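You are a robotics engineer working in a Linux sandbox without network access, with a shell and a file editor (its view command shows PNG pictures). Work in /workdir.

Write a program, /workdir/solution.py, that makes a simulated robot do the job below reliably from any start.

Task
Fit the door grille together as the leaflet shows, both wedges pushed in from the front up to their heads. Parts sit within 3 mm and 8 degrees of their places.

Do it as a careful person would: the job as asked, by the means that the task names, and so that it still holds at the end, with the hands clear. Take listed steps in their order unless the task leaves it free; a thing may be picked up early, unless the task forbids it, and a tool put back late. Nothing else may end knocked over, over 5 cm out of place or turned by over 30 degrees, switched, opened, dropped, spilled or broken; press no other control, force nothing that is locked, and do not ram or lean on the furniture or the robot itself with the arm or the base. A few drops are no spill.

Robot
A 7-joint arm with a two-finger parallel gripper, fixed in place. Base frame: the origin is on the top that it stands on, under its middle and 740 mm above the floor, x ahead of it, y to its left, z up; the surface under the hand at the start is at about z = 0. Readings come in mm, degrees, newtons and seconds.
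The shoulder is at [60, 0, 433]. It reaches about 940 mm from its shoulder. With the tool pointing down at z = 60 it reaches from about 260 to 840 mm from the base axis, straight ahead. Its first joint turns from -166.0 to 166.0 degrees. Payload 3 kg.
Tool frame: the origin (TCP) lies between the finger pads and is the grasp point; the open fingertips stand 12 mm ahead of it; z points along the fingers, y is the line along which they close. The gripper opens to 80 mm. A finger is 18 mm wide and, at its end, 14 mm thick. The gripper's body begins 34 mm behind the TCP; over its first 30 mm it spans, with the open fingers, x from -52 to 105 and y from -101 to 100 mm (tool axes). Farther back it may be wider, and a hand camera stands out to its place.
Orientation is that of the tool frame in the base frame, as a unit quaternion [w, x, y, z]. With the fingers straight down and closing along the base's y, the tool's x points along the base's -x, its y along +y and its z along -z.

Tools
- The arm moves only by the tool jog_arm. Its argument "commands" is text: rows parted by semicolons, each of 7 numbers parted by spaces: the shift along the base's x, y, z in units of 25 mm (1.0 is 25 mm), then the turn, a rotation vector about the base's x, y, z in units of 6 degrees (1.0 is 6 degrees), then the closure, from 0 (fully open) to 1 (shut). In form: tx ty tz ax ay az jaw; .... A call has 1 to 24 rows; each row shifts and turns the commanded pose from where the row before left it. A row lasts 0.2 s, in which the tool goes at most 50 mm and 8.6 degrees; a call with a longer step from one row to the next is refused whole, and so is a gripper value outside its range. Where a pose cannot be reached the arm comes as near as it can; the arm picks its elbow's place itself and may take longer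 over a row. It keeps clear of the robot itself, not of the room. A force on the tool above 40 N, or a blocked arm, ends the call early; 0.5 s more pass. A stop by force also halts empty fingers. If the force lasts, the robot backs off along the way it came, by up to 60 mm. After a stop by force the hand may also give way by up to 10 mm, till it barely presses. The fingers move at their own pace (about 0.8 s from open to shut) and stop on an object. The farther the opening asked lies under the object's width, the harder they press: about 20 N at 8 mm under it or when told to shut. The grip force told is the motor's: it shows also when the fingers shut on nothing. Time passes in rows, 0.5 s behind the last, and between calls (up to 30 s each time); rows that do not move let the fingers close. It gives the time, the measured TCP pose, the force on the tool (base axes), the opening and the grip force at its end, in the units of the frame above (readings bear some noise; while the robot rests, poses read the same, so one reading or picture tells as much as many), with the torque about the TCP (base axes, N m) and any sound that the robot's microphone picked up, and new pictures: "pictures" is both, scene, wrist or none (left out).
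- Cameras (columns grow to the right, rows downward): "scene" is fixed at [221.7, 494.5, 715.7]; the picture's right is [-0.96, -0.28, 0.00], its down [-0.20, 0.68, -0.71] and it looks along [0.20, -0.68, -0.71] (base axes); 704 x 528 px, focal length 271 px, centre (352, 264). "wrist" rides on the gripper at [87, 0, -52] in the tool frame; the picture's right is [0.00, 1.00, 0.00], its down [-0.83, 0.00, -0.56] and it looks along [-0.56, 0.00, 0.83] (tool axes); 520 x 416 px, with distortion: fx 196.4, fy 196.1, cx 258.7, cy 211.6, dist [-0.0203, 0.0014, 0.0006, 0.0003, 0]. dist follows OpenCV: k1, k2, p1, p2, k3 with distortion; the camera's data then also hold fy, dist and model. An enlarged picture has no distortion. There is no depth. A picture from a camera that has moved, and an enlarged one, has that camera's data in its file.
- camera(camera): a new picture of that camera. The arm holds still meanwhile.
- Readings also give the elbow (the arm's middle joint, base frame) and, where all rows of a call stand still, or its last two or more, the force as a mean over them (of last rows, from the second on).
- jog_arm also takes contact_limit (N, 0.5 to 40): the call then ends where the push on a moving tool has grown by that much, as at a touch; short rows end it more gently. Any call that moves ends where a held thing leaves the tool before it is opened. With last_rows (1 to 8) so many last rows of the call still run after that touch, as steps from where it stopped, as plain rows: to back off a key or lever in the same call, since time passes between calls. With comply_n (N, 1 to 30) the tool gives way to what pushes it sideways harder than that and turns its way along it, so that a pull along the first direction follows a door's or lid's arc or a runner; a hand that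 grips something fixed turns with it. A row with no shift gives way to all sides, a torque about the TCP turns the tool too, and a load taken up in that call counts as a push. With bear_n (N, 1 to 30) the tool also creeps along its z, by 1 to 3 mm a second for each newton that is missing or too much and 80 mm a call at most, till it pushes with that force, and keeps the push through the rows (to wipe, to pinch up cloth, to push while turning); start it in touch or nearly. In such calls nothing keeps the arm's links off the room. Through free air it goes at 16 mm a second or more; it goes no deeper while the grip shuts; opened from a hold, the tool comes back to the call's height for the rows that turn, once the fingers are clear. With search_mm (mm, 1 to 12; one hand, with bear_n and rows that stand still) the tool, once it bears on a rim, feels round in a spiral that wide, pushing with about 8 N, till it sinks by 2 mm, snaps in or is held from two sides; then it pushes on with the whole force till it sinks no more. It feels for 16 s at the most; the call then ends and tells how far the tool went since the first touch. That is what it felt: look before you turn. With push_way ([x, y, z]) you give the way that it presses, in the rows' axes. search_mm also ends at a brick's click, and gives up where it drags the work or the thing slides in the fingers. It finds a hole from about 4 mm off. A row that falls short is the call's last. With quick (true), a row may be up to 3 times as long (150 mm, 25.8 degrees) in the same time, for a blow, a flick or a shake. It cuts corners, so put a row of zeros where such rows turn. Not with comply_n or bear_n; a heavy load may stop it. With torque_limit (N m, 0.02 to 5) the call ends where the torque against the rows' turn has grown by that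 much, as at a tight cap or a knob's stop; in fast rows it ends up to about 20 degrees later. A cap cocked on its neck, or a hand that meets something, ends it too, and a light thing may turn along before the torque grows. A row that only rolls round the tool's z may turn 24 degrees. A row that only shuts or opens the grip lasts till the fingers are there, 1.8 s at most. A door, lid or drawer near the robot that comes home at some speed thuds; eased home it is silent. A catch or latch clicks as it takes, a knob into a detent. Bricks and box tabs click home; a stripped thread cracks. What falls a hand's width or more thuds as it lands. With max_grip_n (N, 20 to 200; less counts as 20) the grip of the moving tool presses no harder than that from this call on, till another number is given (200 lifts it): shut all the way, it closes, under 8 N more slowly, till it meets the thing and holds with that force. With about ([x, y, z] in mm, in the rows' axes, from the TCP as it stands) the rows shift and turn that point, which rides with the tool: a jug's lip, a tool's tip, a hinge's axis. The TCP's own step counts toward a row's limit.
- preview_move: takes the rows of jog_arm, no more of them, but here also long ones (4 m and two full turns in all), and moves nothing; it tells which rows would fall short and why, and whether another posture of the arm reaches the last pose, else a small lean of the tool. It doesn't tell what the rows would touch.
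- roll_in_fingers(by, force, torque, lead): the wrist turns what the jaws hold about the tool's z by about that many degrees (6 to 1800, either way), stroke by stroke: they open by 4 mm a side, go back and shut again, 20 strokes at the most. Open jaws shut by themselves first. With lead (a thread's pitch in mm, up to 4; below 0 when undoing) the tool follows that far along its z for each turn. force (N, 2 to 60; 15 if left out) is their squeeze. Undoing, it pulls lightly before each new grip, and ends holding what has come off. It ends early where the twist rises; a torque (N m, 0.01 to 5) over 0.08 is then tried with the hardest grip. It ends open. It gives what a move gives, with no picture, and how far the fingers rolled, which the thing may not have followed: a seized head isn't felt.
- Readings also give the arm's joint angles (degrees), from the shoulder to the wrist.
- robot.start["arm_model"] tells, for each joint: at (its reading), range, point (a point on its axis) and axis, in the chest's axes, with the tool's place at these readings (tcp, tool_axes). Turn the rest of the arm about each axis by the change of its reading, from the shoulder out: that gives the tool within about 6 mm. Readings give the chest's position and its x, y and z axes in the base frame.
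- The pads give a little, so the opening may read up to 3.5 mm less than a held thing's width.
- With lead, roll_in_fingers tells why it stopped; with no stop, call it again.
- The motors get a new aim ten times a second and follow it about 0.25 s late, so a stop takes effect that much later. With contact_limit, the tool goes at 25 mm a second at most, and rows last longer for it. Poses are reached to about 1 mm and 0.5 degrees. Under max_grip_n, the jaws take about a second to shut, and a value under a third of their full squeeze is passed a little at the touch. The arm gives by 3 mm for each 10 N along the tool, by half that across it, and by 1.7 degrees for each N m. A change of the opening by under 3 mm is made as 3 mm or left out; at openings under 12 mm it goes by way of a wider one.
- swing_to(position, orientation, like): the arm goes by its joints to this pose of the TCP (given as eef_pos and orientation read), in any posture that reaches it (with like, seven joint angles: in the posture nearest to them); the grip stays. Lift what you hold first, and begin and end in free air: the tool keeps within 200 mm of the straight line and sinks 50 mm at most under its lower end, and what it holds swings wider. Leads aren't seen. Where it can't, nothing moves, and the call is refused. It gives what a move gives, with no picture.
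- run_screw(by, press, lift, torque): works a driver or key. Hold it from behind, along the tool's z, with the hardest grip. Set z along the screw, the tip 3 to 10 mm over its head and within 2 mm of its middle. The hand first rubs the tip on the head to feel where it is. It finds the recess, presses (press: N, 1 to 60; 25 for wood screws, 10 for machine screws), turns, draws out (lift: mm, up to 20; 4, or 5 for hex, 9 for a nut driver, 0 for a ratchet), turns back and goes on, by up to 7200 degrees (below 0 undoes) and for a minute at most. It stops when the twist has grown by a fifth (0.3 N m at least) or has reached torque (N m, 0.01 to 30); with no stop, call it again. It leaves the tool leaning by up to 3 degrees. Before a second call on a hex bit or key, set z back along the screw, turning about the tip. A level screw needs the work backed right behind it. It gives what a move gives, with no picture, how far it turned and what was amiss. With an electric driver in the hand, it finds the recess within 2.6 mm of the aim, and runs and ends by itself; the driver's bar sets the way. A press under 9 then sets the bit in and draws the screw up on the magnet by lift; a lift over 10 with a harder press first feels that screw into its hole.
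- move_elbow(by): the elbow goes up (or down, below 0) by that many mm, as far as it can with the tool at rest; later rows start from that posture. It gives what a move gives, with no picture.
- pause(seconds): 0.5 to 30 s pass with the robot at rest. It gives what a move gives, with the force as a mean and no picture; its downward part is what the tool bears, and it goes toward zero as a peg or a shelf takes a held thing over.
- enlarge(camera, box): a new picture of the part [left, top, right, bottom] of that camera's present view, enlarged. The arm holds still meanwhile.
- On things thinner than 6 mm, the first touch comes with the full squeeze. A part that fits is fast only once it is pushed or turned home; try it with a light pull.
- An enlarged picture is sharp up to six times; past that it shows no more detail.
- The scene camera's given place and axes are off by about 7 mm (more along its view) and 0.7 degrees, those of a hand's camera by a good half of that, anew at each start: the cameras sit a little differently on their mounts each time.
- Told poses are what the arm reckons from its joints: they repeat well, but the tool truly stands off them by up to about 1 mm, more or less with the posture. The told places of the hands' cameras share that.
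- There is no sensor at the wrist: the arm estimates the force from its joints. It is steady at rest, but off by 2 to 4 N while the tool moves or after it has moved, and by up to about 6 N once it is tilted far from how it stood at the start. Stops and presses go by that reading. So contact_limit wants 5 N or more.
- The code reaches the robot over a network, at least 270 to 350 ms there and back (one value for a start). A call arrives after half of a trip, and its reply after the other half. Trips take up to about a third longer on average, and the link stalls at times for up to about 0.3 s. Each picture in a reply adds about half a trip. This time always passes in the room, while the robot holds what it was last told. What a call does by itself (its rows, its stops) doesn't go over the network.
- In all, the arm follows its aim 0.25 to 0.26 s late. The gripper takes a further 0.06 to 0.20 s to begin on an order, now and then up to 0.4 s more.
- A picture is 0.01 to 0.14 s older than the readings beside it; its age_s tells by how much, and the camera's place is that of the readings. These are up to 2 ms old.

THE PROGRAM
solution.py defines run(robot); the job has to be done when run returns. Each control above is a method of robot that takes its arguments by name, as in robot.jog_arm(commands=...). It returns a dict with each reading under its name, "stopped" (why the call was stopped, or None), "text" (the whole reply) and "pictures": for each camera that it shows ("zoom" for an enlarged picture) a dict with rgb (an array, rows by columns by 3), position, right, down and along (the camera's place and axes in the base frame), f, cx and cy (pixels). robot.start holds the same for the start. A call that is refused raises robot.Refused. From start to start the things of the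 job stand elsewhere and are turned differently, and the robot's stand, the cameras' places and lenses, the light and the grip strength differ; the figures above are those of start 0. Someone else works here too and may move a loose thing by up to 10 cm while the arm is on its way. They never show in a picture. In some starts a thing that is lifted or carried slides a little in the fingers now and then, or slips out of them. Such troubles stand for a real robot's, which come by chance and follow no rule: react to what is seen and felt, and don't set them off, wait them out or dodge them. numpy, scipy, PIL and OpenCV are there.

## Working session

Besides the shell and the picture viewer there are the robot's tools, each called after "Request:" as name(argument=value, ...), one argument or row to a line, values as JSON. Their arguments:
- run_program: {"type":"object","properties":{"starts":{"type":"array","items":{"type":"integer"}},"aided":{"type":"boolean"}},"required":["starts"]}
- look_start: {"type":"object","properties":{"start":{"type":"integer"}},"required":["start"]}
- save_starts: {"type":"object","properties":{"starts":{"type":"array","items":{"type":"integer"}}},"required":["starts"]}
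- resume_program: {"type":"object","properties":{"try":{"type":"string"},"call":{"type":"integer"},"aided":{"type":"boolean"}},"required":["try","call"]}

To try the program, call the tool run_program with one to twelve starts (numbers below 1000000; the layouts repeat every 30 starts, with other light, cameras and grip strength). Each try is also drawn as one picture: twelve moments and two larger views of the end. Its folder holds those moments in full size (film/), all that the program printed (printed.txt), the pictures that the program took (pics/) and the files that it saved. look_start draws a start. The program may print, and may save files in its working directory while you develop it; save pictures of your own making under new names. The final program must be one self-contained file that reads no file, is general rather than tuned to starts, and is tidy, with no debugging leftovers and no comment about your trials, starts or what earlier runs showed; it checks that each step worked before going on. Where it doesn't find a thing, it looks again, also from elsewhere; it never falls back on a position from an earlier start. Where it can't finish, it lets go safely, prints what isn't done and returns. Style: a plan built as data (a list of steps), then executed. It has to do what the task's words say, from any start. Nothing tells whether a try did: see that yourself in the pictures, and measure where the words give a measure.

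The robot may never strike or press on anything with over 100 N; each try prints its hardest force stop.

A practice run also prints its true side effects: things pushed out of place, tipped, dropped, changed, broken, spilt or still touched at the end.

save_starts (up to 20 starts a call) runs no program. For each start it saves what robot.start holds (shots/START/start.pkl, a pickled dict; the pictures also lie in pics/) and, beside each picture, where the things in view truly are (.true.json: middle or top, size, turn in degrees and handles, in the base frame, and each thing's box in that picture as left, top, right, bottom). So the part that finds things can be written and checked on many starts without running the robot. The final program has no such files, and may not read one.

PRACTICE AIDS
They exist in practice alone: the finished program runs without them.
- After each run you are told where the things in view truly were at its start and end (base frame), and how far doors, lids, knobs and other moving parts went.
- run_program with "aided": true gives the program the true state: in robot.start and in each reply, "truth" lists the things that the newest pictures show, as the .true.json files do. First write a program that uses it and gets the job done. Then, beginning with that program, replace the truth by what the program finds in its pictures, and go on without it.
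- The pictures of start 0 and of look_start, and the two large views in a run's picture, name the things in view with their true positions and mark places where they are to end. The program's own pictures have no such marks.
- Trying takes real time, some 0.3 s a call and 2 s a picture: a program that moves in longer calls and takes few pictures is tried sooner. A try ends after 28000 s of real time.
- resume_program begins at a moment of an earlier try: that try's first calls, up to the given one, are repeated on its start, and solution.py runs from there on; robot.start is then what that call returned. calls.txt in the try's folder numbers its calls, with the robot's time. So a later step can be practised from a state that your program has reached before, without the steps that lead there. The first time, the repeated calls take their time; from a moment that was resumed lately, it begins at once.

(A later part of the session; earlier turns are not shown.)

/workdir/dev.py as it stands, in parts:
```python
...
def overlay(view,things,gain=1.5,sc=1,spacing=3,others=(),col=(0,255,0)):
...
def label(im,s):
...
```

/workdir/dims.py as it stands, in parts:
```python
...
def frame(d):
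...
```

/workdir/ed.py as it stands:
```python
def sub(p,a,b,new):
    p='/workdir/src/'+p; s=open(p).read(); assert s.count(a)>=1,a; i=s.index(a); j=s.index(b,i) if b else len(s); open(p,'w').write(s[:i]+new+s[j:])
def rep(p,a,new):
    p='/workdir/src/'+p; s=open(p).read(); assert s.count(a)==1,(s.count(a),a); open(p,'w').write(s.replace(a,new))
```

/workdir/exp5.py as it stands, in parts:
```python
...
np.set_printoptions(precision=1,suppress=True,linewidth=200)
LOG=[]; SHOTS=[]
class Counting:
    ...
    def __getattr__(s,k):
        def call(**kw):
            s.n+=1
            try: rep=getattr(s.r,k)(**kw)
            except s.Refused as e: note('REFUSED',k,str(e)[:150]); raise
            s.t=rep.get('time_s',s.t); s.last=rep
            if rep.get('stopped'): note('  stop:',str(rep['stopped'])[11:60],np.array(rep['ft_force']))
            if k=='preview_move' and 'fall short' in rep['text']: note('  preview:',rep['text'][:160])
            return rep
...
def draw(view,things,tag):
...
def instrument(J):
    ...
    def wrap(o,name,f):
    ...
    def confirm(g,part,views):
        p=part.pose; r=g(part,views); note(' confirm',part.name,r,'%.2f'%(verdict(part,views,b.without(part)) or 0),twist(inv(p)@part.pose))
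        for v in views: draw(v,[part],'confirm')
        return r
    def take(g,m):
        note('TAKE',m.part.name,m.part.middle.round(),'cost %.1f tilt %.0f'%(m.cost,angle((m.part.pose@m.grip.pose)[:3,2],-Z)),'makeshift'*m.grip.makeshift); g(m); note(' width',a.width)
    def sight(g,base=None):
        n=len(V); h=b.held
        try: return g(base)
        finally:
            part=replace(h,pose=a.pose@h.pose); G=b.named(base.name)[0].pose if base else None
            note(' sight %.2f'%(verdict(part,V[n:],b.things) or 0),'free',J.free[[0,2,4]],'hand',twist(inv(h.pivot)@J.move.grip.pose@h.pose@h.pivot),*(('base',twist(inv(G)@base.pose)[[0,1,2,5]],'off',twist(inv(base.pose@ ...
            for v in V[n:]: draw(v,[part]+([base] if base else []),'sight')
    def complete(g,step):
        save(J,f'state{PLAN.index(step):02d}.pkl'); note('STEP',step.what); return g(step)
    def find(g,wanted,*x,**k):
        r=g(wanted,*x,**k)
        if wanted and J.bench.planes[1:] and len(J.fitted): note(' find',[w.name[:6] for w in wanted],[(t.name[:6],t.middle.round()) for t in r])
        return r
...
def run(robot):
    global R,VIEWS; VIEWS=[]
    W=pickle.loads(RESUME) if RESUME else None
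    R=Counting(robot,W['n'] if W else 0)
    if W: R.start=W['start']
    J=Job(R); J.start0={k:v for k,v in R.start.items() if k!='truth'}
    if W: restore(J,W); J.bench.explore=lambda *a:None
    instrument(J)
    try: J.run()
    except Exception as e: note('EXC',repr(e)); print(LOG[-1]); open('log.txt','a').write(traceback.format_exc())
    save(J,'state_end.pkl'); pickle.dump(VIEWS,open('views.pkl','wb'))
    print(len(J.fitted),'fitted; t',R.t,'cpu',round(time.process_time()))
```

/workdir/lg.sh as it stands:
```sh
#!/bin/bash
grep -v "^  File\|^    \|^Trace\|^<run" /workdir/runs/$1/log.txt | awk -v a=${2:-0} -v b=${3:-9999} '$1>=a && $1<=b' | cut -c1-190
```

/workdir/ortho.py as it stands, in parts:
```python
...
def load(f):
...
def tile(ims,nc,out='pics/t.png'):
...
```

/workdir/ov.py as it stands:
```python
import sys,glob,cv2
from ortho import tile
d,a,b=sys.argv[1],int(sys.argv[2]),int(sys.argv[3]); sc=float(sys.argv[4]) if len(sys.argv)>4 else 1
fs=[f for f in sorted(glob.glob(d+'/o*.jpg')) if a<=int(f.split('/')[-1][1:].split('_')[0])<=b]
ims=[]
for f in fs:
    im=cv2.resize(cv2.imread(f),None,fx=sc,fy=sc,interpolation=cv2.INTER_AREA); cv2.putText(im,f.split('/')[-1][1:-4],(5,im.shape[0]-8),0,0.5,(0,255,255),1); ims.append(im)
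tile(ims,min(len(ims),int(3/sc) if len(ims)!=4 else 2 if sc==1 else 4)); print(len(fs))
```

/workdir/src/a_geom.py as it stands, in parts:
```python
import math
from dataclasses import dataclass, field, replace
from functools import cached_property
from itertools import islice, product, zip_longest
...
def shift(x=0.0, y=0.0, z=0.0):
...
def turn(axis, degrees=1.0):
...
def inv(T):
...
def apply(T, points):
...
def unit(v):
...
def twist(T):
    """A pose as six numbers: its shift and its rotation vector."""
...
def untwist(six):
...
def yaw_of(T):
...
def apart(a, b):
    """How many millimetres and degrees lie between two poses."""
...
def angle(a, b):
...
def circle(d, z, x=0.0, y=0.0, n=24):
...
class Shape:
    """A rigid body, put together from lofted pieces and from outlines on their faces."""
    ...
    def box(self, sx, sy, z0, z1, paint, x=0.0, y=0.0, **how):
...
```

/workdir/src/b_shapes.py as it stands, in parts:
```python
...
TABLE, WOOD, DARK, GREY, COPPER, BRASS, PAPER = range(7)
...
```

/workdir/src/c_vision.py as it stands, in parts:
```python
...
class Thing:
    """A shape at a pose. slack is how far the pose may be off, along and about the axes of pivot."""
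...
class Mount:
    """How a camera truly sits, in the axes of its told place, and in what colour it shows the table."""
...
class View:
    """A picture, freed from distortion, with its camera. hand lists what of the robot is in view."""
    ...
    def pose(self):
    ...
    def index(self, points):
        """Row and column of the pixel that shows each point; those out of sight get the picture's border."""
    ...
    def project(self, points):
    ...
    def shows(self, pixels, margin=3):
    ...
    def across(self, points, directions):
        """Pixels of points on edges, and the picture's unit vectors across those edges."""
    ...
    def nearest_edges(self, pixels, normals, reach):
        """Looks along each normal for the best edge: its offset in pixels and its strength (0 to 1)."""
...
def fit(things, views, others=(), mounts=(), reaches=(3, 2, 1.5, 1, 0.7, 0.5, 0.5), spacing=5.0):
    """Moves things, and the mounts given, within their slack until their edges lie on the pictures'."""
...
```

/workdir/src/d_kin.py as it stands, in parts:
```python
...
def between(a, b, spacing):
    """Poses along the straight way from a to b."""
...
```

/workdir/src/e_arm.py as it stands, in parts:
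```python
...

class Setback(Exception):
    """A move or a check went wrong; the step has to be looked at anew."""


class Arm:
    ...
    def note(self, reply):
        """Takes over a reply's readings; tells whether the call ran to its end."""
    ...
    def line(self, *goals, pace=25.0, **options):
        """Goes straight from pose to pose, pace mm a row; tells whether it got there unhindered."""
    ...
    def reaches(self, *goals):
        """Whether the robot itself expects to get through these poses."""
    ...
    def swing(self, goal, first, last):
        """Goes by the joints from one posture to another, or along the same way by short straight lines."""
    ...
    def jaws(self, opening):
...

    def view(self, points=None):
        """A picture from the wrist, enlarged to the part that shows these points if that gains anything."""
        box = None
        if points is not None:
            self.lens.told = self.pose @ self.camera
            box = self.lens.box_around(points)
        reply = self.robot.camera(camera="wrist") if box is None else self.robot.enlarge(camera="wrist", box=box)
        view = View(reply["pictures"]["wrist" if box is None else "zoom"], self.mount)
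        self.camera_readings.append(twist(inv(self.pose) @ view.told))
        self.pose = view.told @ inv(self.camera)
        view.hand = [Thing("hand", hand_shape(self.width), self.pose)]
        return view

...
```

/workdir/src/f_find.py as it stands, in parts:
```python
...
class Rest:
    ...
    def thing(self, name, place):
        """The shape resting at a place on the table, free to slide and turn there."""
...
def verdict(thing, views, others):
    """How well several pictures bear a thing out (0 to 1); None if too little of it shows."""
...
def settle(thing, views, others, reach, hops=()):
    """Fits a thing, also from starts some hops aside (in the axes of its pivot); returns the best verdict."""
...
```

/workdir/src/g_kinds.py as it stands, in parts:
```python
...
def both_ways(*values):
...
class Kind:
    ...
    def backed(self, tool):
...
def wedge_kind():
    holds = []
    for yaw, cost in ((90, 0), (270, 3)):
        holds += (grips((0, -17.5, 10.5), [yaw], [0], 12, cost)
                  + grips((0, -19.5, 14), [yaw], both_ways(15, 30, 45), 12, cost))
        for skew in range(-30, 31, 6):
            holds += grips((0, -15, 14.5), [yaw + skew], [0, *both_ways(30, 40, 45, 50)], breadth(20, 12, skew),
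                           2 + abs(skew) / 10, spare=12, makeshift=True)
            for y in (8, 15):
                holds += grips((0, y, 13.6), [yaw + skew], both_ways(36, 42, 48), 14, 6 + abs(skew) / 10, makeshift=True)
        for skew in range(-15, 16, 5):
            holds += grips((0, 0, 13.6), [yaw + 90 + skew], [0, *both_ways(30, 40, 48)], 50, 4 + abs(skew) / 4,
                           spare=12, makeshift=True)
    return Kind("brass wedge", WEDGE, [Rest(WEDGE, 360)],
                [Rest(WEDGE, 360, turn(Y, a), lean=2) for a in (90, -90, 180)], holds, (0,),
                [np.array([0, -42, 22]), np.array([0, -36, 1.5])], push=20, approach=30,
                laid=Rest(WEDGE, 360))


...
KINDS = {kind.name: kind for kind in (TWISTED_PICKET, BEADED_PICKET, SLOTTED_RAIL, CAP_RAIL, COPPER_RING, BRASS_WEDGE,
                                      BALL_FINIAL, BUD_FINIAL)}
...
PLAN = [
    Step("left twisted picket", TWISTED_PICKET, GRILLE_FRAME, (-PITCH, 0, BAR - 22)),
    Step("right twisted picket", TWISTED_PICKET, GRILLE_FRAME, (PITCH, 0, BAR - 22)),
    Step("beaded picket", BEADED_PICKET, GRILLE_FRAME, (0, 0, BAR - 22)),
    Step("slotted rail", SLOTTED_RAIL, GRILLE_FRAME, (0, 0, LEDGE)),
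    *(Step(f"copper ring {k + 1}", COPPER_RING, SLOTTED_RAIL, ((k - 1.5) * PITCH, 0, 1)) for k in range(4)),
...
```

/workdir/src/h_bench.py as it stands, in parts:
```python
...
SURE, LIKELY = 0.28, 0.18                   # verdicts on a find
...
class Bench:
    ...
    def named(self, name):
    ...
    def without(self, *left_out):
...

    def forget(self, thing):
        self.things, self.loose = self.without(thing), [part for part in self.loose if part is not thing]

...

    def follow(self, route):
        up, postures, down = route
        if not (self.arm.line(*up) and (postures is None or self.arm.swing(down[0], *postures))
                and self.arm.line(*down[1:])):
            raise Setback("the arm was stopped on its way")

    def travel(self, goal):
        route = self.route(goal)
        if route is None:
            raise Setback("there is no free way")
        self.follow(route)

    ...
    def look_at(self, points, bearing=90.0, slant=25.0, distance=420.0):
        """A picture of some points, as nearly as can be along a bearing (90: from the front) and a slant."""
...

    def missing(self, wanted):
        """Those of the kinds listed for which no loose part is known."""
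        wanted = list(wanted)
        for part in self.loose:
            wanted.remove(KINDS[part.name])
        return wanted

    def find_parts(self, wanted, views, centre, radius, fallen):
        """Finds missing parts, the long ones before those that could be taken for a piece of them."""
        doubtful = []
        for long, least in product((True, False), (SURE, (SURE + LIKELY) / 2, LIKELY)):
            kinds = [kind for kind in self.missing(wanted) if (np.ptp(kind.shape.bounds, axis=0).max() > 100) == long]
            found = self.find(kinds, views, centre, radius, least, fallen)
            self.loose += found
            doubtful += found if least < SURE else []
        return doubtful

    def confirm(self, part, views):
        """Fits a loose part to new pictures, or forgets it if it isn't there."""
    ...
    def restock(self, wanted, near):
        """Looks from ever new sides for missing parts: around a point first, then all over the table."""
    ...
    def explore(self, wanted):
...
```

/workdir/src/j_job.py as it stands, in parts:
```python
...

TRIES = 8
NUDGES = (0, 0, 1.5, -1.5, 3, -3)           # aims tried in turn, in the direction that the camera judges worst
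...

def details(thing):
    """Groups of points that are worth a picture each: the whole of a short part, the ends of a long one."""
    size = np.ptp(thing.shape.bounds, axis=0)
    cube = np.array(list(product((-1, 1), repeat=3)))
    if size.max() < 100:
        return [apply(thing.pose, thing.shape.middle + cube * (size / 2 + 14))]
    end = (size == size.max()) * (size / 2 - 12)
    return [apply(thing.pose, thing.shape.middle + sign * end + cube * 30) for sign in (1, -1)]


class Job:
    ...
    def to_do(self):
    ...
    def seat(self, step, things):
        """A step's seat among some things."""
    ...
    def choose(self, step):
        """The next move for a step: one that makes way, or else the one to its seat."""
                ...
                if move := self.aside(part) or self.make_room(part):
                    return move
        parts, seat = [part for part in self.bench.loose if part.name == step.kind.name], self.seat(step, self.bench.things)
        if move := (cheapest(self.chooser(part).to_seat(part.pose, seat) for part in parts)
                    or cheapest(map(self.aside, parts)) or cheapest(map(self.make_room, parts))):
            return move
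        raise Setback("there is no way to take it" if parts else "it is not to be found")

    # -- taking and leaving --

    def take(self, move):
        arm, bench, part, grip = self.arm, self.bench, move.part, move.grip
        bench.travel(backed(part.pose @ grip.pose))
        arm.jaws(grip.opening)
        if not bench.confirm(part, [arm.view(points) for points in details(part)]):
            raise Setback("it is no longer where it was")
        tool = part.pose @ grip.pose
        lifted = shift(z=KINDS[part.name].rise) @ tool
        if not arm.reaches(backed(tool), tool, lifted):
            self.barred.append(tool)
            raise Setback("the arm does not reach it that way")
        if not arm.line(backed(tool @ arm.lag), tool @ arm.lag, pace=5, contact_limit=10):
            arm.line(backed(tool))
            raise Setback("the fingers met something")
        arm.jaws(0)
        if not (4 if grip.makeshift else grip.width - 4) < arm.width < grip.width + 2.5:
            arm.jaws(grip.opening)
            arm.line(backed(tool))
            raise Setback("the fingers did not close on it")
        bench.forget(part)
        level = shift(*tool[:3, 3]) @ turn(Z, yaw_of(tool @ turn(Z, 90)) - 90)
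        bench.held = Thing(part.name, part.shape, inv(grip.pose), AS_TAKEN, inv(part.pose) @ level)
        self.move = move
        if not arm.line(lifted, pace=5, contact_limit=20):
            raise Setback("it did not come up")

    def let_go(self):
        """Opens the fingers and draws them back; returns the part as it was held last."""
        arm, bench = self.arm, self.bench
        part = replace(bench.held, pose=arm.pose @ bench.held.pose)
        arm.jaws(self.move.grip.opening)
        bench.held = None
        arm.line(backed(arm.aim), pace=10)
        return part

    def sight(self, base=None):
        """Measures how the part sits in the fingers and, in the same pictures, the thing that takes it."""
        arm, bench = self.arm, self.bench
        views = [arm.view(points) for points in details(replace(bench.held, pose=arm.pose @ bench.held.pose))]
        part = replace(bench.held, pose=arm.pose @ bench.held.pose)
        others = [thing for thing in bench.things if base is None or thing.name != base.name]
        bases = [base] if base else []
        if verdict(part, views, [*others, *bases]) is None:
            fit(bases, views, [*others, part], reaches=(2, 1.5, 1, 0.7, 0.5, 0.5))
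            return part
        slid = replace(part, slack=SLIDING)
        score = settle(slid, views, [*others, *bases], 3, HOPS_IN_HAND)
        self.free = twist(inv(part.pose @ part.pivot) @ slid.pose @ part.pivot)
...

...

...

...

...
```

View /workdir/pics/t.png

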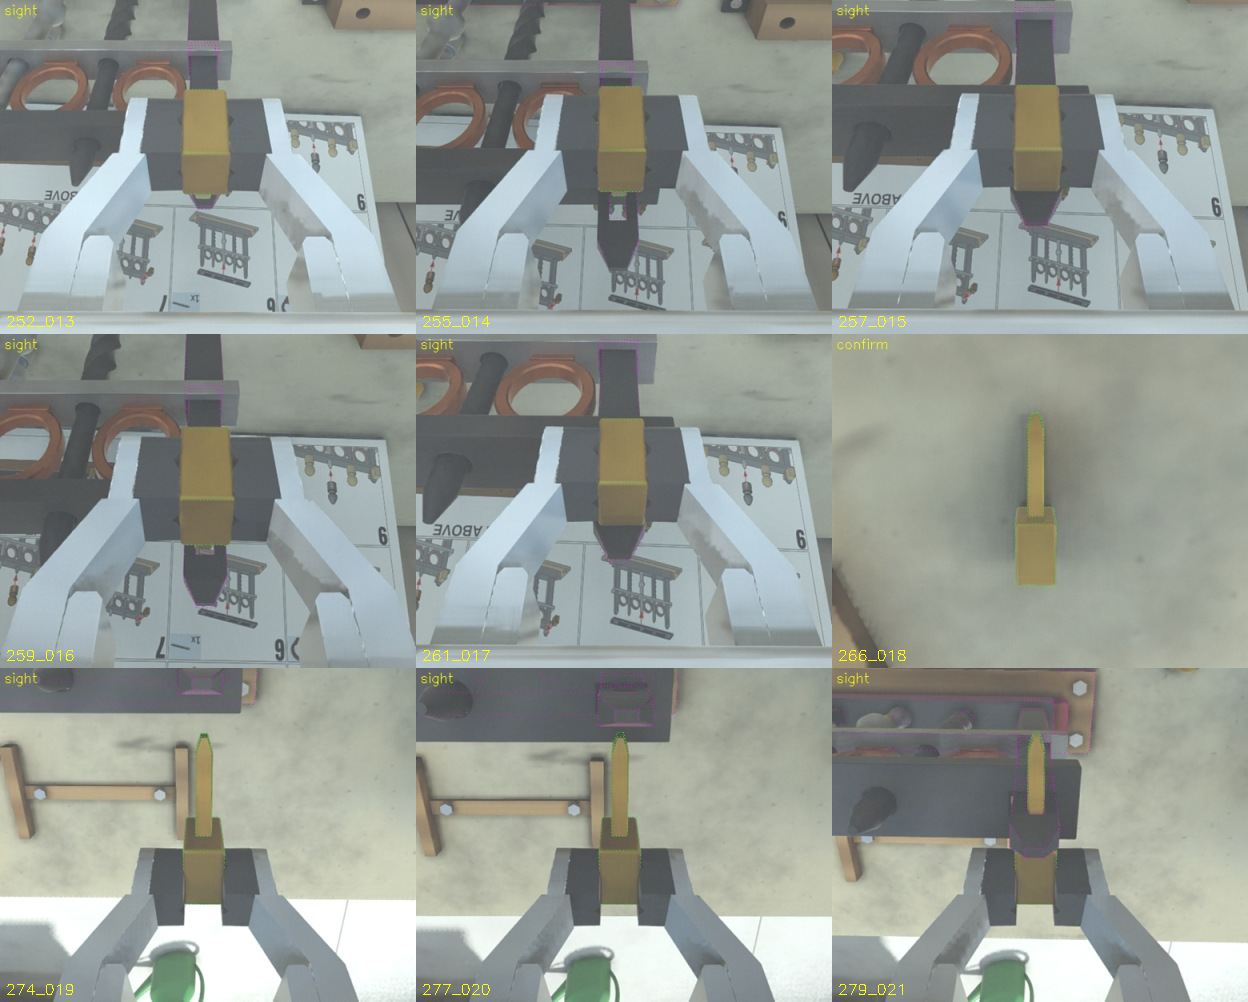

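```bash
cd /workdir; export OMP_NUM_THREADS=1 OPENBLAS_NUM_THREADS=1
python - <<'E'
from ed import *
rep('g_kinds.py','((90, 0), (270, 3))','((90, 2), (270, 0))')
rep('g_kinds.py','push=20,','push=14,')
sub('h_bench.py','    def follow(','    def travel','''    def glide(self, poses):
        """Goes straight from pose to pose, feeling its way where room is scarce; tells whether it got there."""
        arm, room = self.arm, self.room()
        gaps = [room.gaps(pose, arm.span, self.held).min()
                for a, b in zip((arm.aim, *poses), poses) for pose in between(a, b, 12)]
        return arm.line(*poses, **({"pace": 5, "contact_limit": 12} if min(gaps, default=40) < 6 else {}))

    def follow(self, route):
        up, postures, down = route
        if not (self.glide(up) and (postures is None or self.arm.swing(down[0], *postures)) and self.glide(down[1:])):
            raise Setback("the arm was stopped on its way")

''')
rep('h_bench.py','''    def forget(self, thing):''','''    def add_loose(self, part):
        self.things.append(part)
        self.loose.append(part)

    def forget(self, thing):''')
sub('h_bench.py','    def missing(','    def find_parts','''    def missing(self, wanted):
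        """Those of the kinds listed for which no loose part is known."""
        return list((Counter(wanted) - Counter(KINDS[part.name] for part in self.loose)).elements())

''')
rep('a_geom.py','import math\n','import math\nfrom collections import Counter\n')
sub('j_job.py','TRIES = 8','def details','''TRIES = 6                                   # setbacks that a step may have
MOVES = 12                                  # moves that a step may take
NUDGES = (0, 0, 1.5, -1.5, 3, -3, 4.5, -4.5)    # aims tried in turn, in the direction that the camera judges worst
SEATED = (3.0, 5.0)                         # millimetres and degrees within which a part counts as in its seat
AS_TAKEN = (0.2, 0.1, 0.02, 0.1, 0.15, 0.1)     # slack of a part in the fingers: along the pads, across them and up
SLIDING = (0.7, 0.1, 0.7, 0.1, 1, 0.1)
HOPS_IN_HAND = [shift(*way) for way in both_ways(3 * X, 3 * Z, 8 * Z)] + [turn(Y, a) for a in both_ways(8)]
SIDES = ((90, 55), (60, 45), (120, 45), (270, 35))  # bearings and slants from which the grille is looked over


''')
sub('j_job.py','    # -- taking and leaving --',None,'''    # -- taking and leaving --

    @property
    def kind(self):
        return KINDS[self.move.part.name]

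    @property
    def carried(self):
        """The part in the fingers, in the base frame."""
        return replace(self.bench.held, pose=self.arm.pose @ self.bench.held.pose)

    def pictures(self, thing):
        return [self.arm.view(points) for points in details(thing)]

    def grasp(self, part):
        """Comes in along the fingers and closes them on a part."""
        arm, grip = self.arm, self.move.grip
        tool = part.pose @ grip.pose
        if not arm.line(self.kind.backed(tool @ arm.lag), tool @ arm.lag, pace=5, contact_limit=10):
            self.barred.append(tool)
            arm.line(self.kind.backed(tool), pace=10)
            raise Setback("the fingers met something")
        arm.jaws(0)
        if not (EMPTY if grip.makeshift else grip.width - 4) < arm.width < grip.width + 2.5:
            self.let_go()
            raise Setback("the fingers did not close on it")
        level = shift(*tool[:3, 3]) @ turn(Z, yaw_of(tool @ turn(Z, 90)) - 90)
        self.bench.forget(part)
        self.bench.held = Thing(part.name, part.shape, inv(grip.pose), AS_TAKEN, inv(part.pose) @ level)

    def take(self, move):
        arm, bench, part, self.move = self.arm, self.bench, move.part, move
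        arm.jaws(min(arm.opening, move.grip.opening))
        bench.travel(self.kind.backed(part.pose @ move.grip.pose))
        arm.jaws(move.grip.opening)
        expected = part.pose
        if not bench.confirm(part, self.pictures(part)) or (apart(part.pose, expected) > (5, 10)).any():
            raise Setback("it is no longer where it was")
        tool = part.pose @ move.grip.pose
        lifted = shift(z=self.kind.rise) @ tool
        if not arm.reaches(self.kind.backed(tool), tool, lifted):
            self.barred.append(tool)
            raise Setback("the arm does not reach it that way")
        self.grasp(part)
        if not arm.line(lifted, pace=5, contact_limit=20):
            raise Setback("it did not come up")

    def let_go(self):
        """Opens the fingers and draws them back."""
        self.arm.jaws(self.move.grip.opening)
        self.bench.held = None
        self.arm.line(self.kind.backed(self.arm.aim), pace=10)

    def sight(self, base=None):
        """Measures how the part sits in the fingers and, in the same pictures, the thing that takes it."""
        views, bases = self.pictures(self.carried), [base] if base else []
        part, slid = self.carried, replace(self.carried, slack=SLIDING)
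        others = [thing for thing in self.bench.things if base is None or thing.name != base.name]
        if verdict(part, views, [*others, *bases]) is None:
            fit(bases, views, [*others, part], reaches=(2, 1.5, 1, 0.7, 0.5, 0.5))
            return
        fit([part, *bases], views, others)
        score = verdict(part, views, [*others, *bases]) or 0.0
        slid_score = settle(slid, views, [*others, *bases], 3, HOPS_IN_HAND)
        if max(score, slid_score) < LIKELY:
            raise Setback("it does not sit in the fingers as it should")
        if slid_score > 1.15 * score + 0.03:
            part = slid
        self.bench.held.pose = inv(self.arm.pose) @ part.pose

    def set_down(self, goal, part):
        """Brings the part in the fingers to a pose on the bench, from which it settles as the part given."""
        arm, bench, above = self.arm, self.bench, shift(z=self.kind.rise)
        bench.travel(above @ goal @ inv(bench.held.pose))
        if not self.move.grip.makeshift:
            self.sight()
        tool = goal @ inv(bench.held.pose) @ arm.lag
        arm.line(above @ tool, shift(z=-2) @ tool, pace=2, contact_limit=8)
        self.let_go()
        bench.add_loose(part)
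        if not bench.confirm(part, self.pictures(part)):
            raise Setback("it did not stay where it was set down")

    def press_home(self, step, base, in_base):
        """Takes the part in the fingers down its way in, with new aims until it has reached its seat."""
        arm, kind, lag = self.arm, step.kind, np.eye(4)

        def tool_at(offset):
            return base.pose @ in_base @ shift(*offset) @ inv(self.bench.held.pose) @ lag

        def check_at(offset):
            nonlocal lag
            if not arm.line(tool_at(offset), pace=5, contact_limit=10):
                raise Setback("it met something on its way in")
            self.sight(base)
            lag = arm.lag

        for offset in kind.entries[:-1]:
            check_at(offset)
            arm.line(tool_at(offset))
        end = Z * kind.drop if kind.drop else -4 * unit(kind.entries[-1])
        for nudge in NUDGES:
            check_at(kind.entries[-1])
            aside = nudge * self.bench.held.pivot[:3, 0]
            arm.line(tool_at(kind.entries[-1] + aside), tool_at(end + aside), pace=2, contact_limit=kind.push)
            if arm.width < EMPTY:
                raise Setback("it has left the fingers")
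            reached = twist(inv(base.pose @ in_base @ shift(z=kind.drop)) @ self.carried.pose)
            if abs(reached[:3] @ unit(kind.entries[-1])) < SEATED[0]:
                return
        raise Setback("it did not go into its seat")

    def insert(self, step):
        bench, goal = self.bench, self.move.goal
        base = replace(bench.named(step.onto.name)[0], slack=(1.5, 1.5, 0.03, 0.02, 0.02, 0.3), pivot=np.eye(4))
        in_base = inv(base.pose) @ goal
        bench.travel(goal @ shift(*step.kind.entries[0]) @ inv(bench.held.pose))
        self.press_home(step, base, in_base)
        self.let_go()
        self.fitted[step] = Thing(step.kind.name, step.kind.shape, goal)
        bench.things.append(self.fitted[step])

    # -- checking --

    def look_over(self, step, views):
        """How far out of its seat these pictures show a fitted part; None if they don't show it."""
        part, out = self.fitted[step], unit(step.kind.entries[-1])
        slack = (*(0.2 + 2 * np.abs(out)), 0.05, 0.05, 0.05)
        trials = [replace(part, pose=part.pose @ shift(*k * out), slack=slack) for k in (0, 5, 10, 16, 24)]
        scores = [settle(trial, views, self.bench.without(part), 2) for trial in trials]
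        best = np.argmax(np.multiply(scores, (1.3, 1, 1, 1, 1)))
        return twist(inv(part.pose) @ trials[best].pose)[:3] @ out if scores[best] > SURE else None

    def inspect(self, step):
        """Makes sure that a part stays in its seat, looking from other sides where there is doubt."""
        part, out = self.fitted[step], None
        for side in (None, *SIDES):
            views = [self.bench.look_at(part.corners, *side, 280)] if side else self.pictures(part)
            before, out = out, self.look_over(step, views)
            if out is not None and out < SEATED[0]:
                return
            if out is not None and before is not None:
                break
        raise Setback("it is not in its seat")

    # -- the steps --

    def recover(self, step):
        """After a setback: frees the hand, and finds what is missing."""
        arm, bench = self.arm, self.bench
        arm.wait()
        near = arm.pose[:3, 3]
        if bench.held and arm.width < EMPTY:
            bench.held = None
        if bench.held:
            self.set_down(self.move.part.pose, self.move.part)
        bench.restock([later.kind for later in self.to_do()], near)

    def complete(self, step):
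        setbacks, trouble = 0, None
        for _ in range(MOVES + TRIES):
            try:
                if trouble:
                    self.recover(step)
                    trouble = None
                move = self.choose(step)
                self.take(move)
                if move.place is None:
                    self.insert(step)
                    self.inspect(step)
                    return
                self.set_down(move.goal, self.kind.laid.thing(self.kind.name, move.place))
            except Setback as setback:
                print(f"{step.what}: {setback}")
                setbacks, trouble = setbacks + 1, setback
                if step in self.fitted:
                    return
                if setbacks > TRIES:
                    break
        raise Setback(f"the {step.what} could not be fitted")

    def run(self):
        self.bench.explore([step.kind for step in PLAN])
        self.bench.restock([step.kind for step in self.to_do()], self.bench.base[:3, 3])
        for step in self.to_do():
            self.complete(step)


def run(robot):
    Job(robot).run()
''')
rep('e_arm.py','''    def view(self''','''    def wait(self):
        self.note(self.robot.pause(seconds=1.5))

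    def view(self''')
rep('e_arm.py','class Setback','EMPTY = 2.0                                 # an opening under which the fingers hold nothing\n\n\nclass Setback')

s=open('exp5.py').read()
a=s.index('    def sight(g'); b=s.index('    def complete(g')
s=s[:a]+'''    def tru(p):
        c=[t for t in TRUTH if t['name']==p.name]
        if not c: return ()
        t=min(c,key=lambda t:np.linalg.norm(t['centre']-p.middle)); return ('TRUE',t['centre']-p.middle,'tilt %d/%d'%(t['tilt'],angle(p.pose[:3,2],Z)))
    def settle_(t,*x,**k):
        r=settle0(t,*x,**k); LAST[:]=[t,r]; return r
    settle0=settle; LAST=[None,0]; globals()['settle']=settle_
    def sight(g,base=None):
        n=len(V); h=b.held; before=h.pose; LAST[0]=None
        try: return g(base)
        finally:
            part=replace(h,pose=a.pose@h.pose); G=b.named(base.name)[0].pose if base else None
            free=twist(inv(a.pose@before@h.pivot)@LAST[0].pose@h.pivot)[[0,2,4]] if LAST[0] else '-'
            note(' sight %.2f'%(verdict(part,V[n:],b.things) or 0),'free %.2f'%LAST[1],free,'hand',twist(inv(h.pivot)@J.move.grip.pose@h.pose@h.pivot)[[0,1,2,4]],*(('base',twist(inv(G)@base.pose)[[0,1,5]]) if base else ()),*tru(part))
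            for v in V[n:]: draw(v,[part]+([base] if base else []),'sight')
    def press(g,step,base,in_base):
        try: g(step,base,in_base)
        finally:
            if b.held: note(' pressed',twist(inv(base.pose@in_base)@J.carried.pose),'F',a.force)
    def look_over(g,step,views):
        r=g(step,views); p=J.fitted[step]; note(' look_over',r and round(r,1),'%.2f'%(verdict(p,views,b.without(p)) or 0),*tru(p))
        for v in views: draw(v,[p],'over')
        return r
    wrap(J,'press_home',press); wrap(J,'look_over',look_over)
'''+s[b:]
s=s.replace("s.t=rep.get('time_s',s.t); s.last=rep","s.t=rep.get('time_s',s.t); s.last=rep\n            if rep.get('truth'): TRUTH[:]=flat(rep['truth'])")
s=s.replace("LOG=[]; SHOTS=[]","""LOG=[]; SHOTS=[]; TRUTH=[]; print0=print
def print(*a): note('!!',*a)
def flat(t):
    if isinstance(t,dict): return [t] if 'name' in t else [x for v in t.values() for x in flat(v)]
    return [x for v in t for x in flat(v)] if isinstance(t,(list,tuple)) else []""")
s=s.replace("print(LOG[-1])","print0(LOG[-1])").replace("print(len(J.fitted)","print0(sum('!!' in l for l in LOG),'setbacks',len(J.fitted)")
s=s.replace("twist(inv(p)@part.pose))","twist(inv(p)@part.pose),*tru(part))").replace("'makeshift'*m.grip.makeshift)","'makeshift'*m.grip.makeshift,*(('to',m.place[:2,3]) if m.place is not None else ()))")
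s=s.replace("if wanted and J.bench.planes[1:] and len(J.fitted)","if wanted and J.move")
open('exp5.py','w').write(s)
E
./mk.sh; python -c "import solution"
```

```text
1799 solution.py
```

Request:
run_program(
  starts=[0],
  aided=true,
)

```text
start 0: the program ran to its end; ended at 368 s after 171 calls; force stops 0; side effects: none; picture: runs/023_start0/film.png
truly, at the start (base frame, mm): twisted picket middle [815.0, 10.0, 95.0], turned 180.0 degrees; ball finial middle [476.0, -41.0, 21.0], turned 157.0 degrees; beaded picket middle [705.0, 10.0, 95.0], turned -180.0 degrees; bud finial middle [239.0, 275.0, 22.0], turned -32.0 degrees; twisted picket middle [760.0, 10.0, 95.0], turned 180.0 degrees; ball finial middle [270.0, 67.0, 21.0], turned 71.0 degrees; copper ring middle [790.0, 170.0, 29.0], turned 180.0 degrees; copper ring middle [790.0, 110.0, 29.0], turned 180.0 degrees; copper ring middle [710.0, 170.0, 29.0], turned 180.0 degrees; copper ring middle [710.0, 110.0, 29.0], turned 180.0 degrees; slotted rail middle [449.0, 153.0, 16.0], turned 179.0 degrees; cap rail middle [470.0, 207.0, 16.0], turned 180.0 degrees; brass wedge middle [301.0, 255.0, 10.0], turned 179.0 degrees; brass wedge middle [190.0, 153.0, 10.0], turned -168.0 degrees; leaflet middle [570.0, -242.0, 133.0], turned 179.0 degrees
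truly, at the end (base frame, mm): twisted picket middle [420.0, 45.0, 99.0], turned -179.0 degrees; ball finial middle [475.0, -99.0, 21.0], turned 151.0 degrees; beaded picket middle [470.0, 45.0, 99.0], turned -179.0 degrees; bud finial middle [239.0, 275.0, 22.0], turned -32.0 degrees; twisted picket middle [520.0, 45.0, 99.0], turned -179.0 degrees; ball finial middle [270.0, 67.0, 21.0], turned 71.0 degrees; copper ring middle [790.0, 170.0, 29.0], turned 180.0 degrees; copper ring middle [790.0, 110.0, 29.0], turned 180.0 degrees; copper ring middle [710.0, 170.0, 29.0], turned 180.0 degrees; copper ring middle [710.0, 110.0, 29.0], turned 180.0 degrees; slotted rail middle [567.0, -18.0, 4.0], turned 2.0 degrees; cap rail middle [470.0, 207.0, 16.0], turned 180.0 degrees; brass wedge middle [301.0, 255.0, 10.0], turned 179.0 degrees; brass wedge middle [190.0, 153.0, 10.0], turned -168.0 degrees
171 368s EXC Setback('the slotted rail could not be fitted')
7 setbacks 3 fitted; t 367.7 cpu 89
```

```bash
cd /workdir; ./lg.sh 023_start0
```

```text
30 92s  confirm twisted picket True 0.54 [1.0 -0.4 0 -0.3 -0.6 0] TRUE [-2.0 -0.5 0.4] tilt 0/0
33 97s  confirm ball finial True 0.55 [-0.9 0.8 0 -0.1 0 0] TRUE [-1.8 0.3 0.2] tilt 0/0
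36 104s  confirm brass wedge True 0.65 [1.2 0.7 0 -0.1 0 1.0] TRUE [0.6 -0.7 0.9] tilt 0/0
38 107s  confirm ball finial True 0.46 [0.6 0.9 0 0 0 0] TRUE [0.1 -1.3 0.2] tilt 0/0
38 107s STEP left twisted picket
38 107s TAKE slotted rail [451 154 16] cost 6.6 tilt 0  to [471 286]
43 128s  confirm slotted rail True 0.85 [1.6 1.0 0 0 -0.2 -0.1] TRUE [-0.1 0 0.4] tilt 0/0
47 136s  width 24.0
52 145s  sight 0.35 free 0.36 [-0.2 1.8 0.5] hand [1.7 0 0 -0.4] TRUE [-3.5 -0.7 0.3] tilt 0/0
57 153s  confirm slotted rail True 0.46 [-0.9 0.3 0 0 -0.1 -0.1] TRUE [-1.5 -0.5 0.4] tilt 0/0
57 153s TAKE twisted picket [762 11 95] cost 0.8 tilt 0 
62 167s  confirm twisted picket True 0.55 [0.8 0 0 -0.1 0.4 0] TRUE [-0.2 -0.5 0.4] tilt 0/0
66 176s  width 9.7
72 185s  sight 0.44 free 0.48 [-0.7 1.3 0] hand [0.2 -0.1 0 0.1] base [0.2 0.3 0.1] TRUE [0.1 0 1.2] tilt 1/0
76 192s  sight 0.38 free 0.40 [-2.7 0.9 -0.9] hand [0.3 -0.1 0 0.1] base [0.2 1.0 0.2] TRUE [0.8 0 1.1] tilt 1/0
77 198s   stop: row 17: the force on the tool changed by as much  [0.3 -0.1 2.9]
77 198s  pressed [-1.4 0.1 -0.6 0.3 0.5 0.2] F [0.3 -0.1 2.9]
81 201s  look_over 1.5 0.42 TRUE [-1.2 -0.9 0.3] tilt 0/0
81 201s STEP right twisted picket
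81 201s TAKE twisted picket [817 11 95] cost 0.8 tilt 1 
84 209s  confirm twisted picket True 0.53 [0.3 0.4 0 0.4 0.9 0] TRUE [-0.4 -0.8 0.4] tilt 0/0
88 218s  width 9.8
94 227s  sight 0.45 free 0.51 [0.3 1.4 -0.1] hand [0.7 0 0 -0.2] base [0 0.6 0] TRUE [0 -0.6 0.9] tilt 0/0
98 234s  sight 0.41 free 0.42 [-0.7 1.3 0] hand [1.0 -0.1 0 0] base [0.5 1.0 0] TRUE [0.5 0.3 0.5] tilt 0/0
99 240s   stop: row 17: the force on the tool changed by as much  [1.2 0.8 1.0]
99 240s  pressed [-0.4 -0.3 -0.3 0.2 0.1 0.1] F [1.2 0.8 1.0]
103 243s  look_over 1.8 0.40 TRUE [-1.2 -1.1 0.5] tilt 0/0
103 243s STEP beaded picket
103 243s TAKE beaded picket [706 11 95] cost 0.9 tilt 0 
107 251s  confirm beaded picket True 0.58 [0.2 0.7 0 0.1 0.4 0] TRUE [-0.4 -0.3 0.4] tilt 0/0
111 260s  width 9.7
117 269s  sight 0.63 free 0.66 [-0.8 1.8 -0.7] hand [0.7 0 0 -0.3] base [0.2 0.4 0.1] TRUE [0.3 -0.2 0] tilt 1/0
121 276s  sight 0.64 free 0.67 [-2.0 2.5 -0.5] hand [0.8 -0.1 0 -0.2] base [0.8 0.6 0.1] TRUE [0.7 -0.2 0.5] tilt 0/0
122 282s   stop: row 17: the force on the tool changed by as much  [0.4 -0.7 2.6]
122 282s  pressed [-0.8 0 0 0.1 0.1 0.1] F [0.4 -0.7 2.6]
126 286s  look_over 3.0 0.35 TRUE [-1.2 -1.0 0.4] tilt 0/0
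126 286s STEP slotted rail
126 286s TAKE slotted rail [470 287 4.0] cost 2.8 tilt 10 
132 299s  confirm slotted rail True 0.73 [-8.5 -0.2 0 0 0 0] TRUE [7.0 -0.4 0.4] tilt 0/0
132 299s !! slotted rail: it is no longer where it was
133 303s TAKE slotted rail [462 286 4.0] cost 2.8 tilt 10 
136 306s  confirm slotted rail True 0.64 [-8.4 -0.1 0 0 0.3 0] TRUE [15 -0.3 0.4] tilt 0/0
136 306s !! slotted rail: it is no longer where it was
137 309s TAKE slotted rail [454 286 4.0] cost 2.8 tilt 10 
140 312s  confirm slotted rail True 0.53 [-6.3 0.1 0 0 -0.3 0] TRUE [22 -0.5 0.4] tilt 0/0
140 312s !! slotted rail: it is no longer where it was
141 316s TAKE slotted rail [447 286 4.0] cost 2.8 tilt 10 
144 319s  confirm slotted rail True 0.40 [-7.5 0.1 0 0 -0.3 0] TRUE [29 -0.5 0.4] tilt 0/0
144 319s !! slotted rail: it is no longer where it was
145 323s TAKE slotted rail [440 287 4.0] cost 2.8 tilt 10 
148 325s  confirm slotted rail True 0.34 [-6.1 -0.1 0 0 0.5 0] TRUE [35 -0.5 0.5] tilt 0/0
148 325s !! slotted rail: it is no longer where it was
149 329s TAKE slotted rail [434 286 4.0] cost 2.9 tilt 10 
152 332s  confirm slotted rail True 0.26 [-4.7 -0.1 0 0 -0.1 0] TRUE [40 -0.4 0.5] tilt 0/0
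156 340s  width 23.9
162 348s  sight 0.36 free 0.36 [1.4 1.5 -0.7] hand [1.4 0.6 1.5 -0.7] base [0 0 0] TRUE [34 -0.9 -10] tilt 11/0
163 352s   stop: row 1: the held thing left the tool; the commande [-0.5 0.4 0.9]
166 353s  sight 0.35 free 0.35 [3.6 2.9 -8.5] hand [5.0 0.5 4.4 -9.2] base [0 0 0] TRUE [85 -64 -204] tilt 0/9
167 359s   stop: row 16: the force on the tool changed by as much  [0.7 -0.2 2.2]
167 359s  pressed [1.3 -0.3 74 -0.1 0.1 -0.1] F [0.7 -0.2 2.2]
167 359s !! slotted rail: it has left the fingers
171 368s  find ['slotte'] [('slotte', array([661., -19.,   4.]))]
171 368s !! slotted rail: there is no way to take it
171 368s EXC Setback('the slotted rail could not be fitted')
```

```bash
cd /workdir; python ov.py runs/023_start0 43 136 0.62 >/dev/null; python - <<'E'
import cv2,glob
from ortho import tile
fs=[f for f in sorted(glob.glob('runs/023_start0/o*.jpg')) if int(f.split('/')[-1][1:4]) in (52,57,132,136)]
ims=[cv2.resize(cv2.imread(f),None,fx=.75,fy=.75,interpolation=cv2.INTER_AREA) for f in fs]; tile(ims,4)
E
```

```text
(no output)
```

View /workdir/pics/t.png

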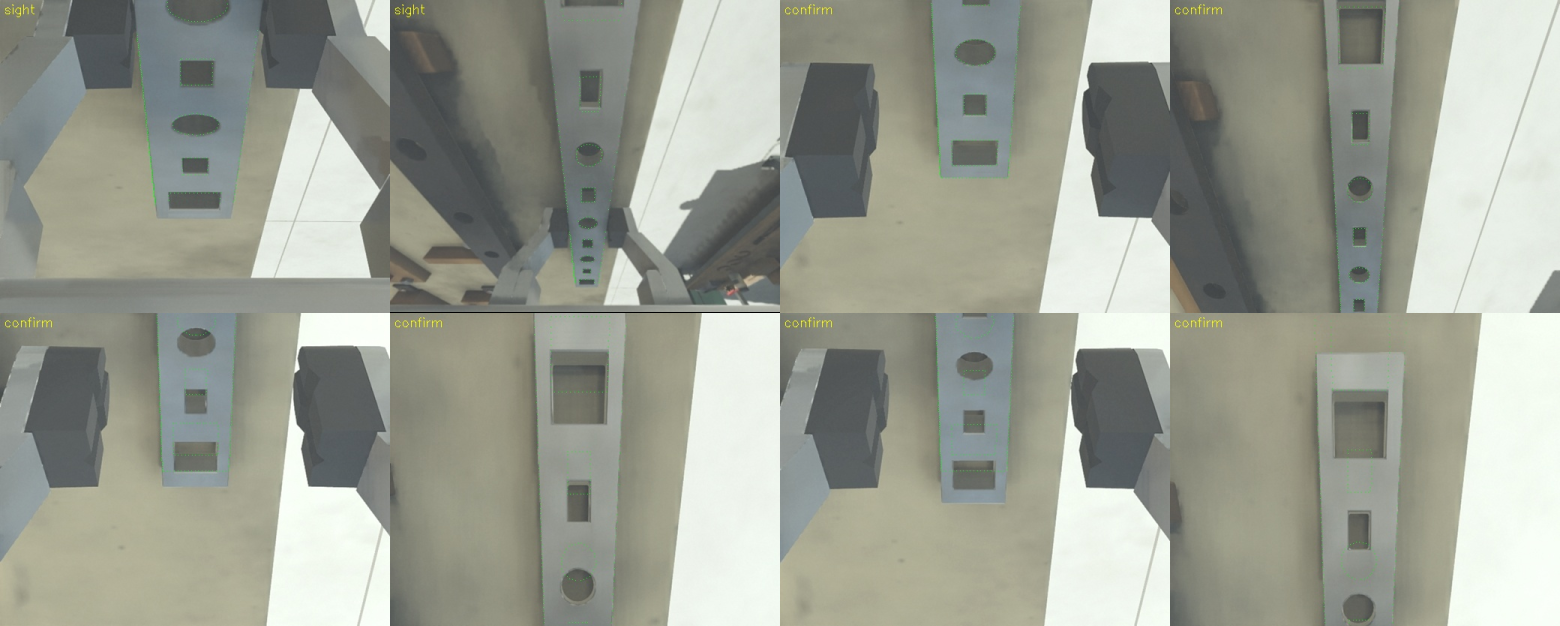

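```bash
cd /workdir; export OMP_NUM_THREADS=1 OPENBLAS_NUM_THREADS=1; cat > d30.py <<'E'
from dev import *
ims=[]
def pads(w):
    s=Shape()
    for k in (1,-1): s.box(18,14,-7,12,DARK,0,k*(w/2+7))
    return s
for s in (0,5,11):
    st=pickle.load(open(f'shots/{s}/start.pkl','rb')); v=View(st['pictures']['wrist'],Mount((1,)*6))
    T=shift(*st['eef_pos']); T[:3,:3]=Rotation.from_quat(np.roll(st['orientation'],-1)).as_matrix()
    im=overlay(v,[Thing('p',pads(80),T)],sc=5,spacing=4); c=(v.project(apply(T,[[0,47,0],[0,-47,0]]))[0]*5).astype(int)
    ims.append(np.vstack([im[y-170:y+190,x-210:x+210] for x,y in c]))
cv2.imwrite('pics/t.png',np.hstack(ims))
E
python d30.py
```

```text
(no output)
```

View /workdir/pics/t.png

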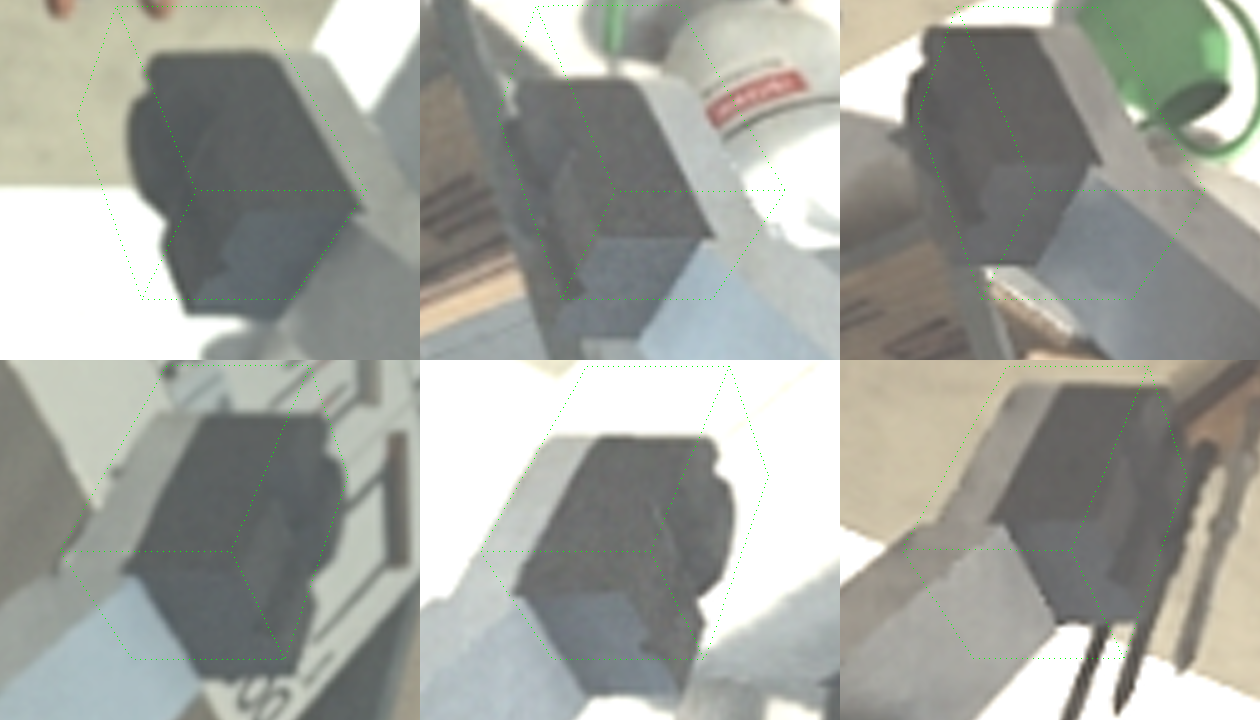

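```bash
cd /workdir; export OMP_NUM_THREADS=1 OPENBLAS_NUM_THREADS=1; ls runs/023_start0/pics | head -8; ls runs/023_start0/pics | wc -l; cat > d31.py <<'E'
from dev import *
from scipy.optimize import least_squares
def load_run(d):
    W=pickle.load(open(d+'/state_end.pkl','rb')); V=pickle.load(open(d+'/views.pkl','rb')); m=Mount((1,)*6,W['mount'],W['colour']); out=[]
    fs=[f for f in sorted(glob.glob(d+'/pics/*.png')) if '000_' not in f]
    for f in fs:
        v=View(load(f),m); cam=untwist(np.median(W['cam'],0)); v.tool=v.told@inv(cam); v.name=os.path.basename(f)
        k=min(range(len(V)),key=lambda i:np.abs(V[i][1]-v.tool).sum()+1e-4*abs(V[i][0]-int(v.name[:3]))); v.width=V[k][2]; v.n=V[k][0]; out.append(v)
    return W,m,out
def segs(w,p):
    y0,y1,y2,zb,zt=p; P=[];D=[];K=[]
    for k in (1,-1):
        for j,(a,b) in enumerate((((8.75,3,zt),(8.75,12,zt)),((8.75,y0,10),(8.75,y1,zb+1.5)),((7,y1,zb),(-7,y2,zb)),((-8.75,2,zb),(-8.75,9,zb)))):
            a,b=(np.array([q[0],k*(w/2+q[1]),q[2]]) for q in (a,b)); P+=list(np.linspace(a,b,8)); D+=[unit(b-a)]*8; K+=[j]*8
    return np.array(P),np.array(D),np.array(K)
if __name__=='__main__':
    W,m,views=load_run('runs/023_start0'); M0=m.pose; print(twist(M0))
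    x=np.r_[0,0,0,10.5,10.5,10.5,-6.5]
    def setm(x): m.pose=M0@shift(*x[:3])
    for reach in (2.5,2,1.5,1,.7,.5,.5):
        setm(x); obs=[]
        for v in views:
            P,D,K=segs(v.width/1,[*x[3:],12]); px,nr=v.across(apply(v.tool,P),D@v.tool[:3,:3].T); ok=v.shows(px)
            if ok.sum()<20: continue
            s=v.f[0]/100; off,st=v.nearest_edges(px[ok],nr[ok],max(reach*s,1.5)); obs.append((v,ok,px[ok]+nr[ok]*off[:,None],nr[ok],st,s,K[ok]))
        def res(x):
            setm(x); return np.concatenate([((v.project(apply(v.tool,segs(v.width,[*x[3:],12])[0][ok]))[0]-t)*n).sum(1)/s*st for v,ok,t,n,st,s,_ in obs])
        x=least_squares(res,x,loss='cauchy',f_scale=reach/3).x; r=res(x); K=np.concatenate([o[6] for o in obs]); print(reach,x,len(obs),[round(float(np.median(abs(r[K==j]))),2) for j in range(4)])
    ims=[]
    for v,*_ in [o for o in obs if o[5]>4][::4][:6]:
        im=np.ascontiguousarray(v.rgb[:,:,::-1])
        for p in v.project(apply(v.tool,segs(v.width,[*x[3:],12])[0]))[0]: cv2.circle(im,tuple(p.round().astype(int)),1,(0,255,0),-1)
        ims.append(cv2.resize(label(im,v.width),None,fx=.8,fy=.8))
    tile(ims,3)
E
python d31.py
```

```text
000_scene.json
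000_scene.png
000_wrist.json
000_wrist.png
002_wrist.json
002_wrist.png
005_zoom.json
005_zoom.png
134
[-2.08  0.39  4.21  0.14 -0.13  0.09]
2.5 [-0.04 -0.2  -1.13  9.54  9.54  9.38 -6.88] 33 [0.07, 0.08, 0.27, 0.07]
2 [-0.05  0.1  -0.39  9.42  9.06  7.92 -6.68] 33 [0.04, 0.16, 0.32, 0.08]
1.5 [-0.05  0.16 -0.29  9.39  9.03  7.84 -6.69] 33 [0.02, 0.16, 0.34, 0.08]
1 [-0.06  0.07 -0.49  9.39  9.21  7.86 -6.74] 33 [0.02, 0.1, 0.35, 0.06]
0.7 [-0.06  0.05 -0.72  9.4   9.34  7.9  -6.86] 33 [0.01, 0.05, 0.24, 0.05]
0.5 [-0.06  0.07 -0.83  9.4   9.39  7.95 -6.96] 33 [0.01, 0.04, 0.15, 0.05]
0.5 [-0.07  0.11 -0.9   9.4   9.39  7.96 -7.04] 33 [0.01, 0.04, 0.13, 0.05]
```

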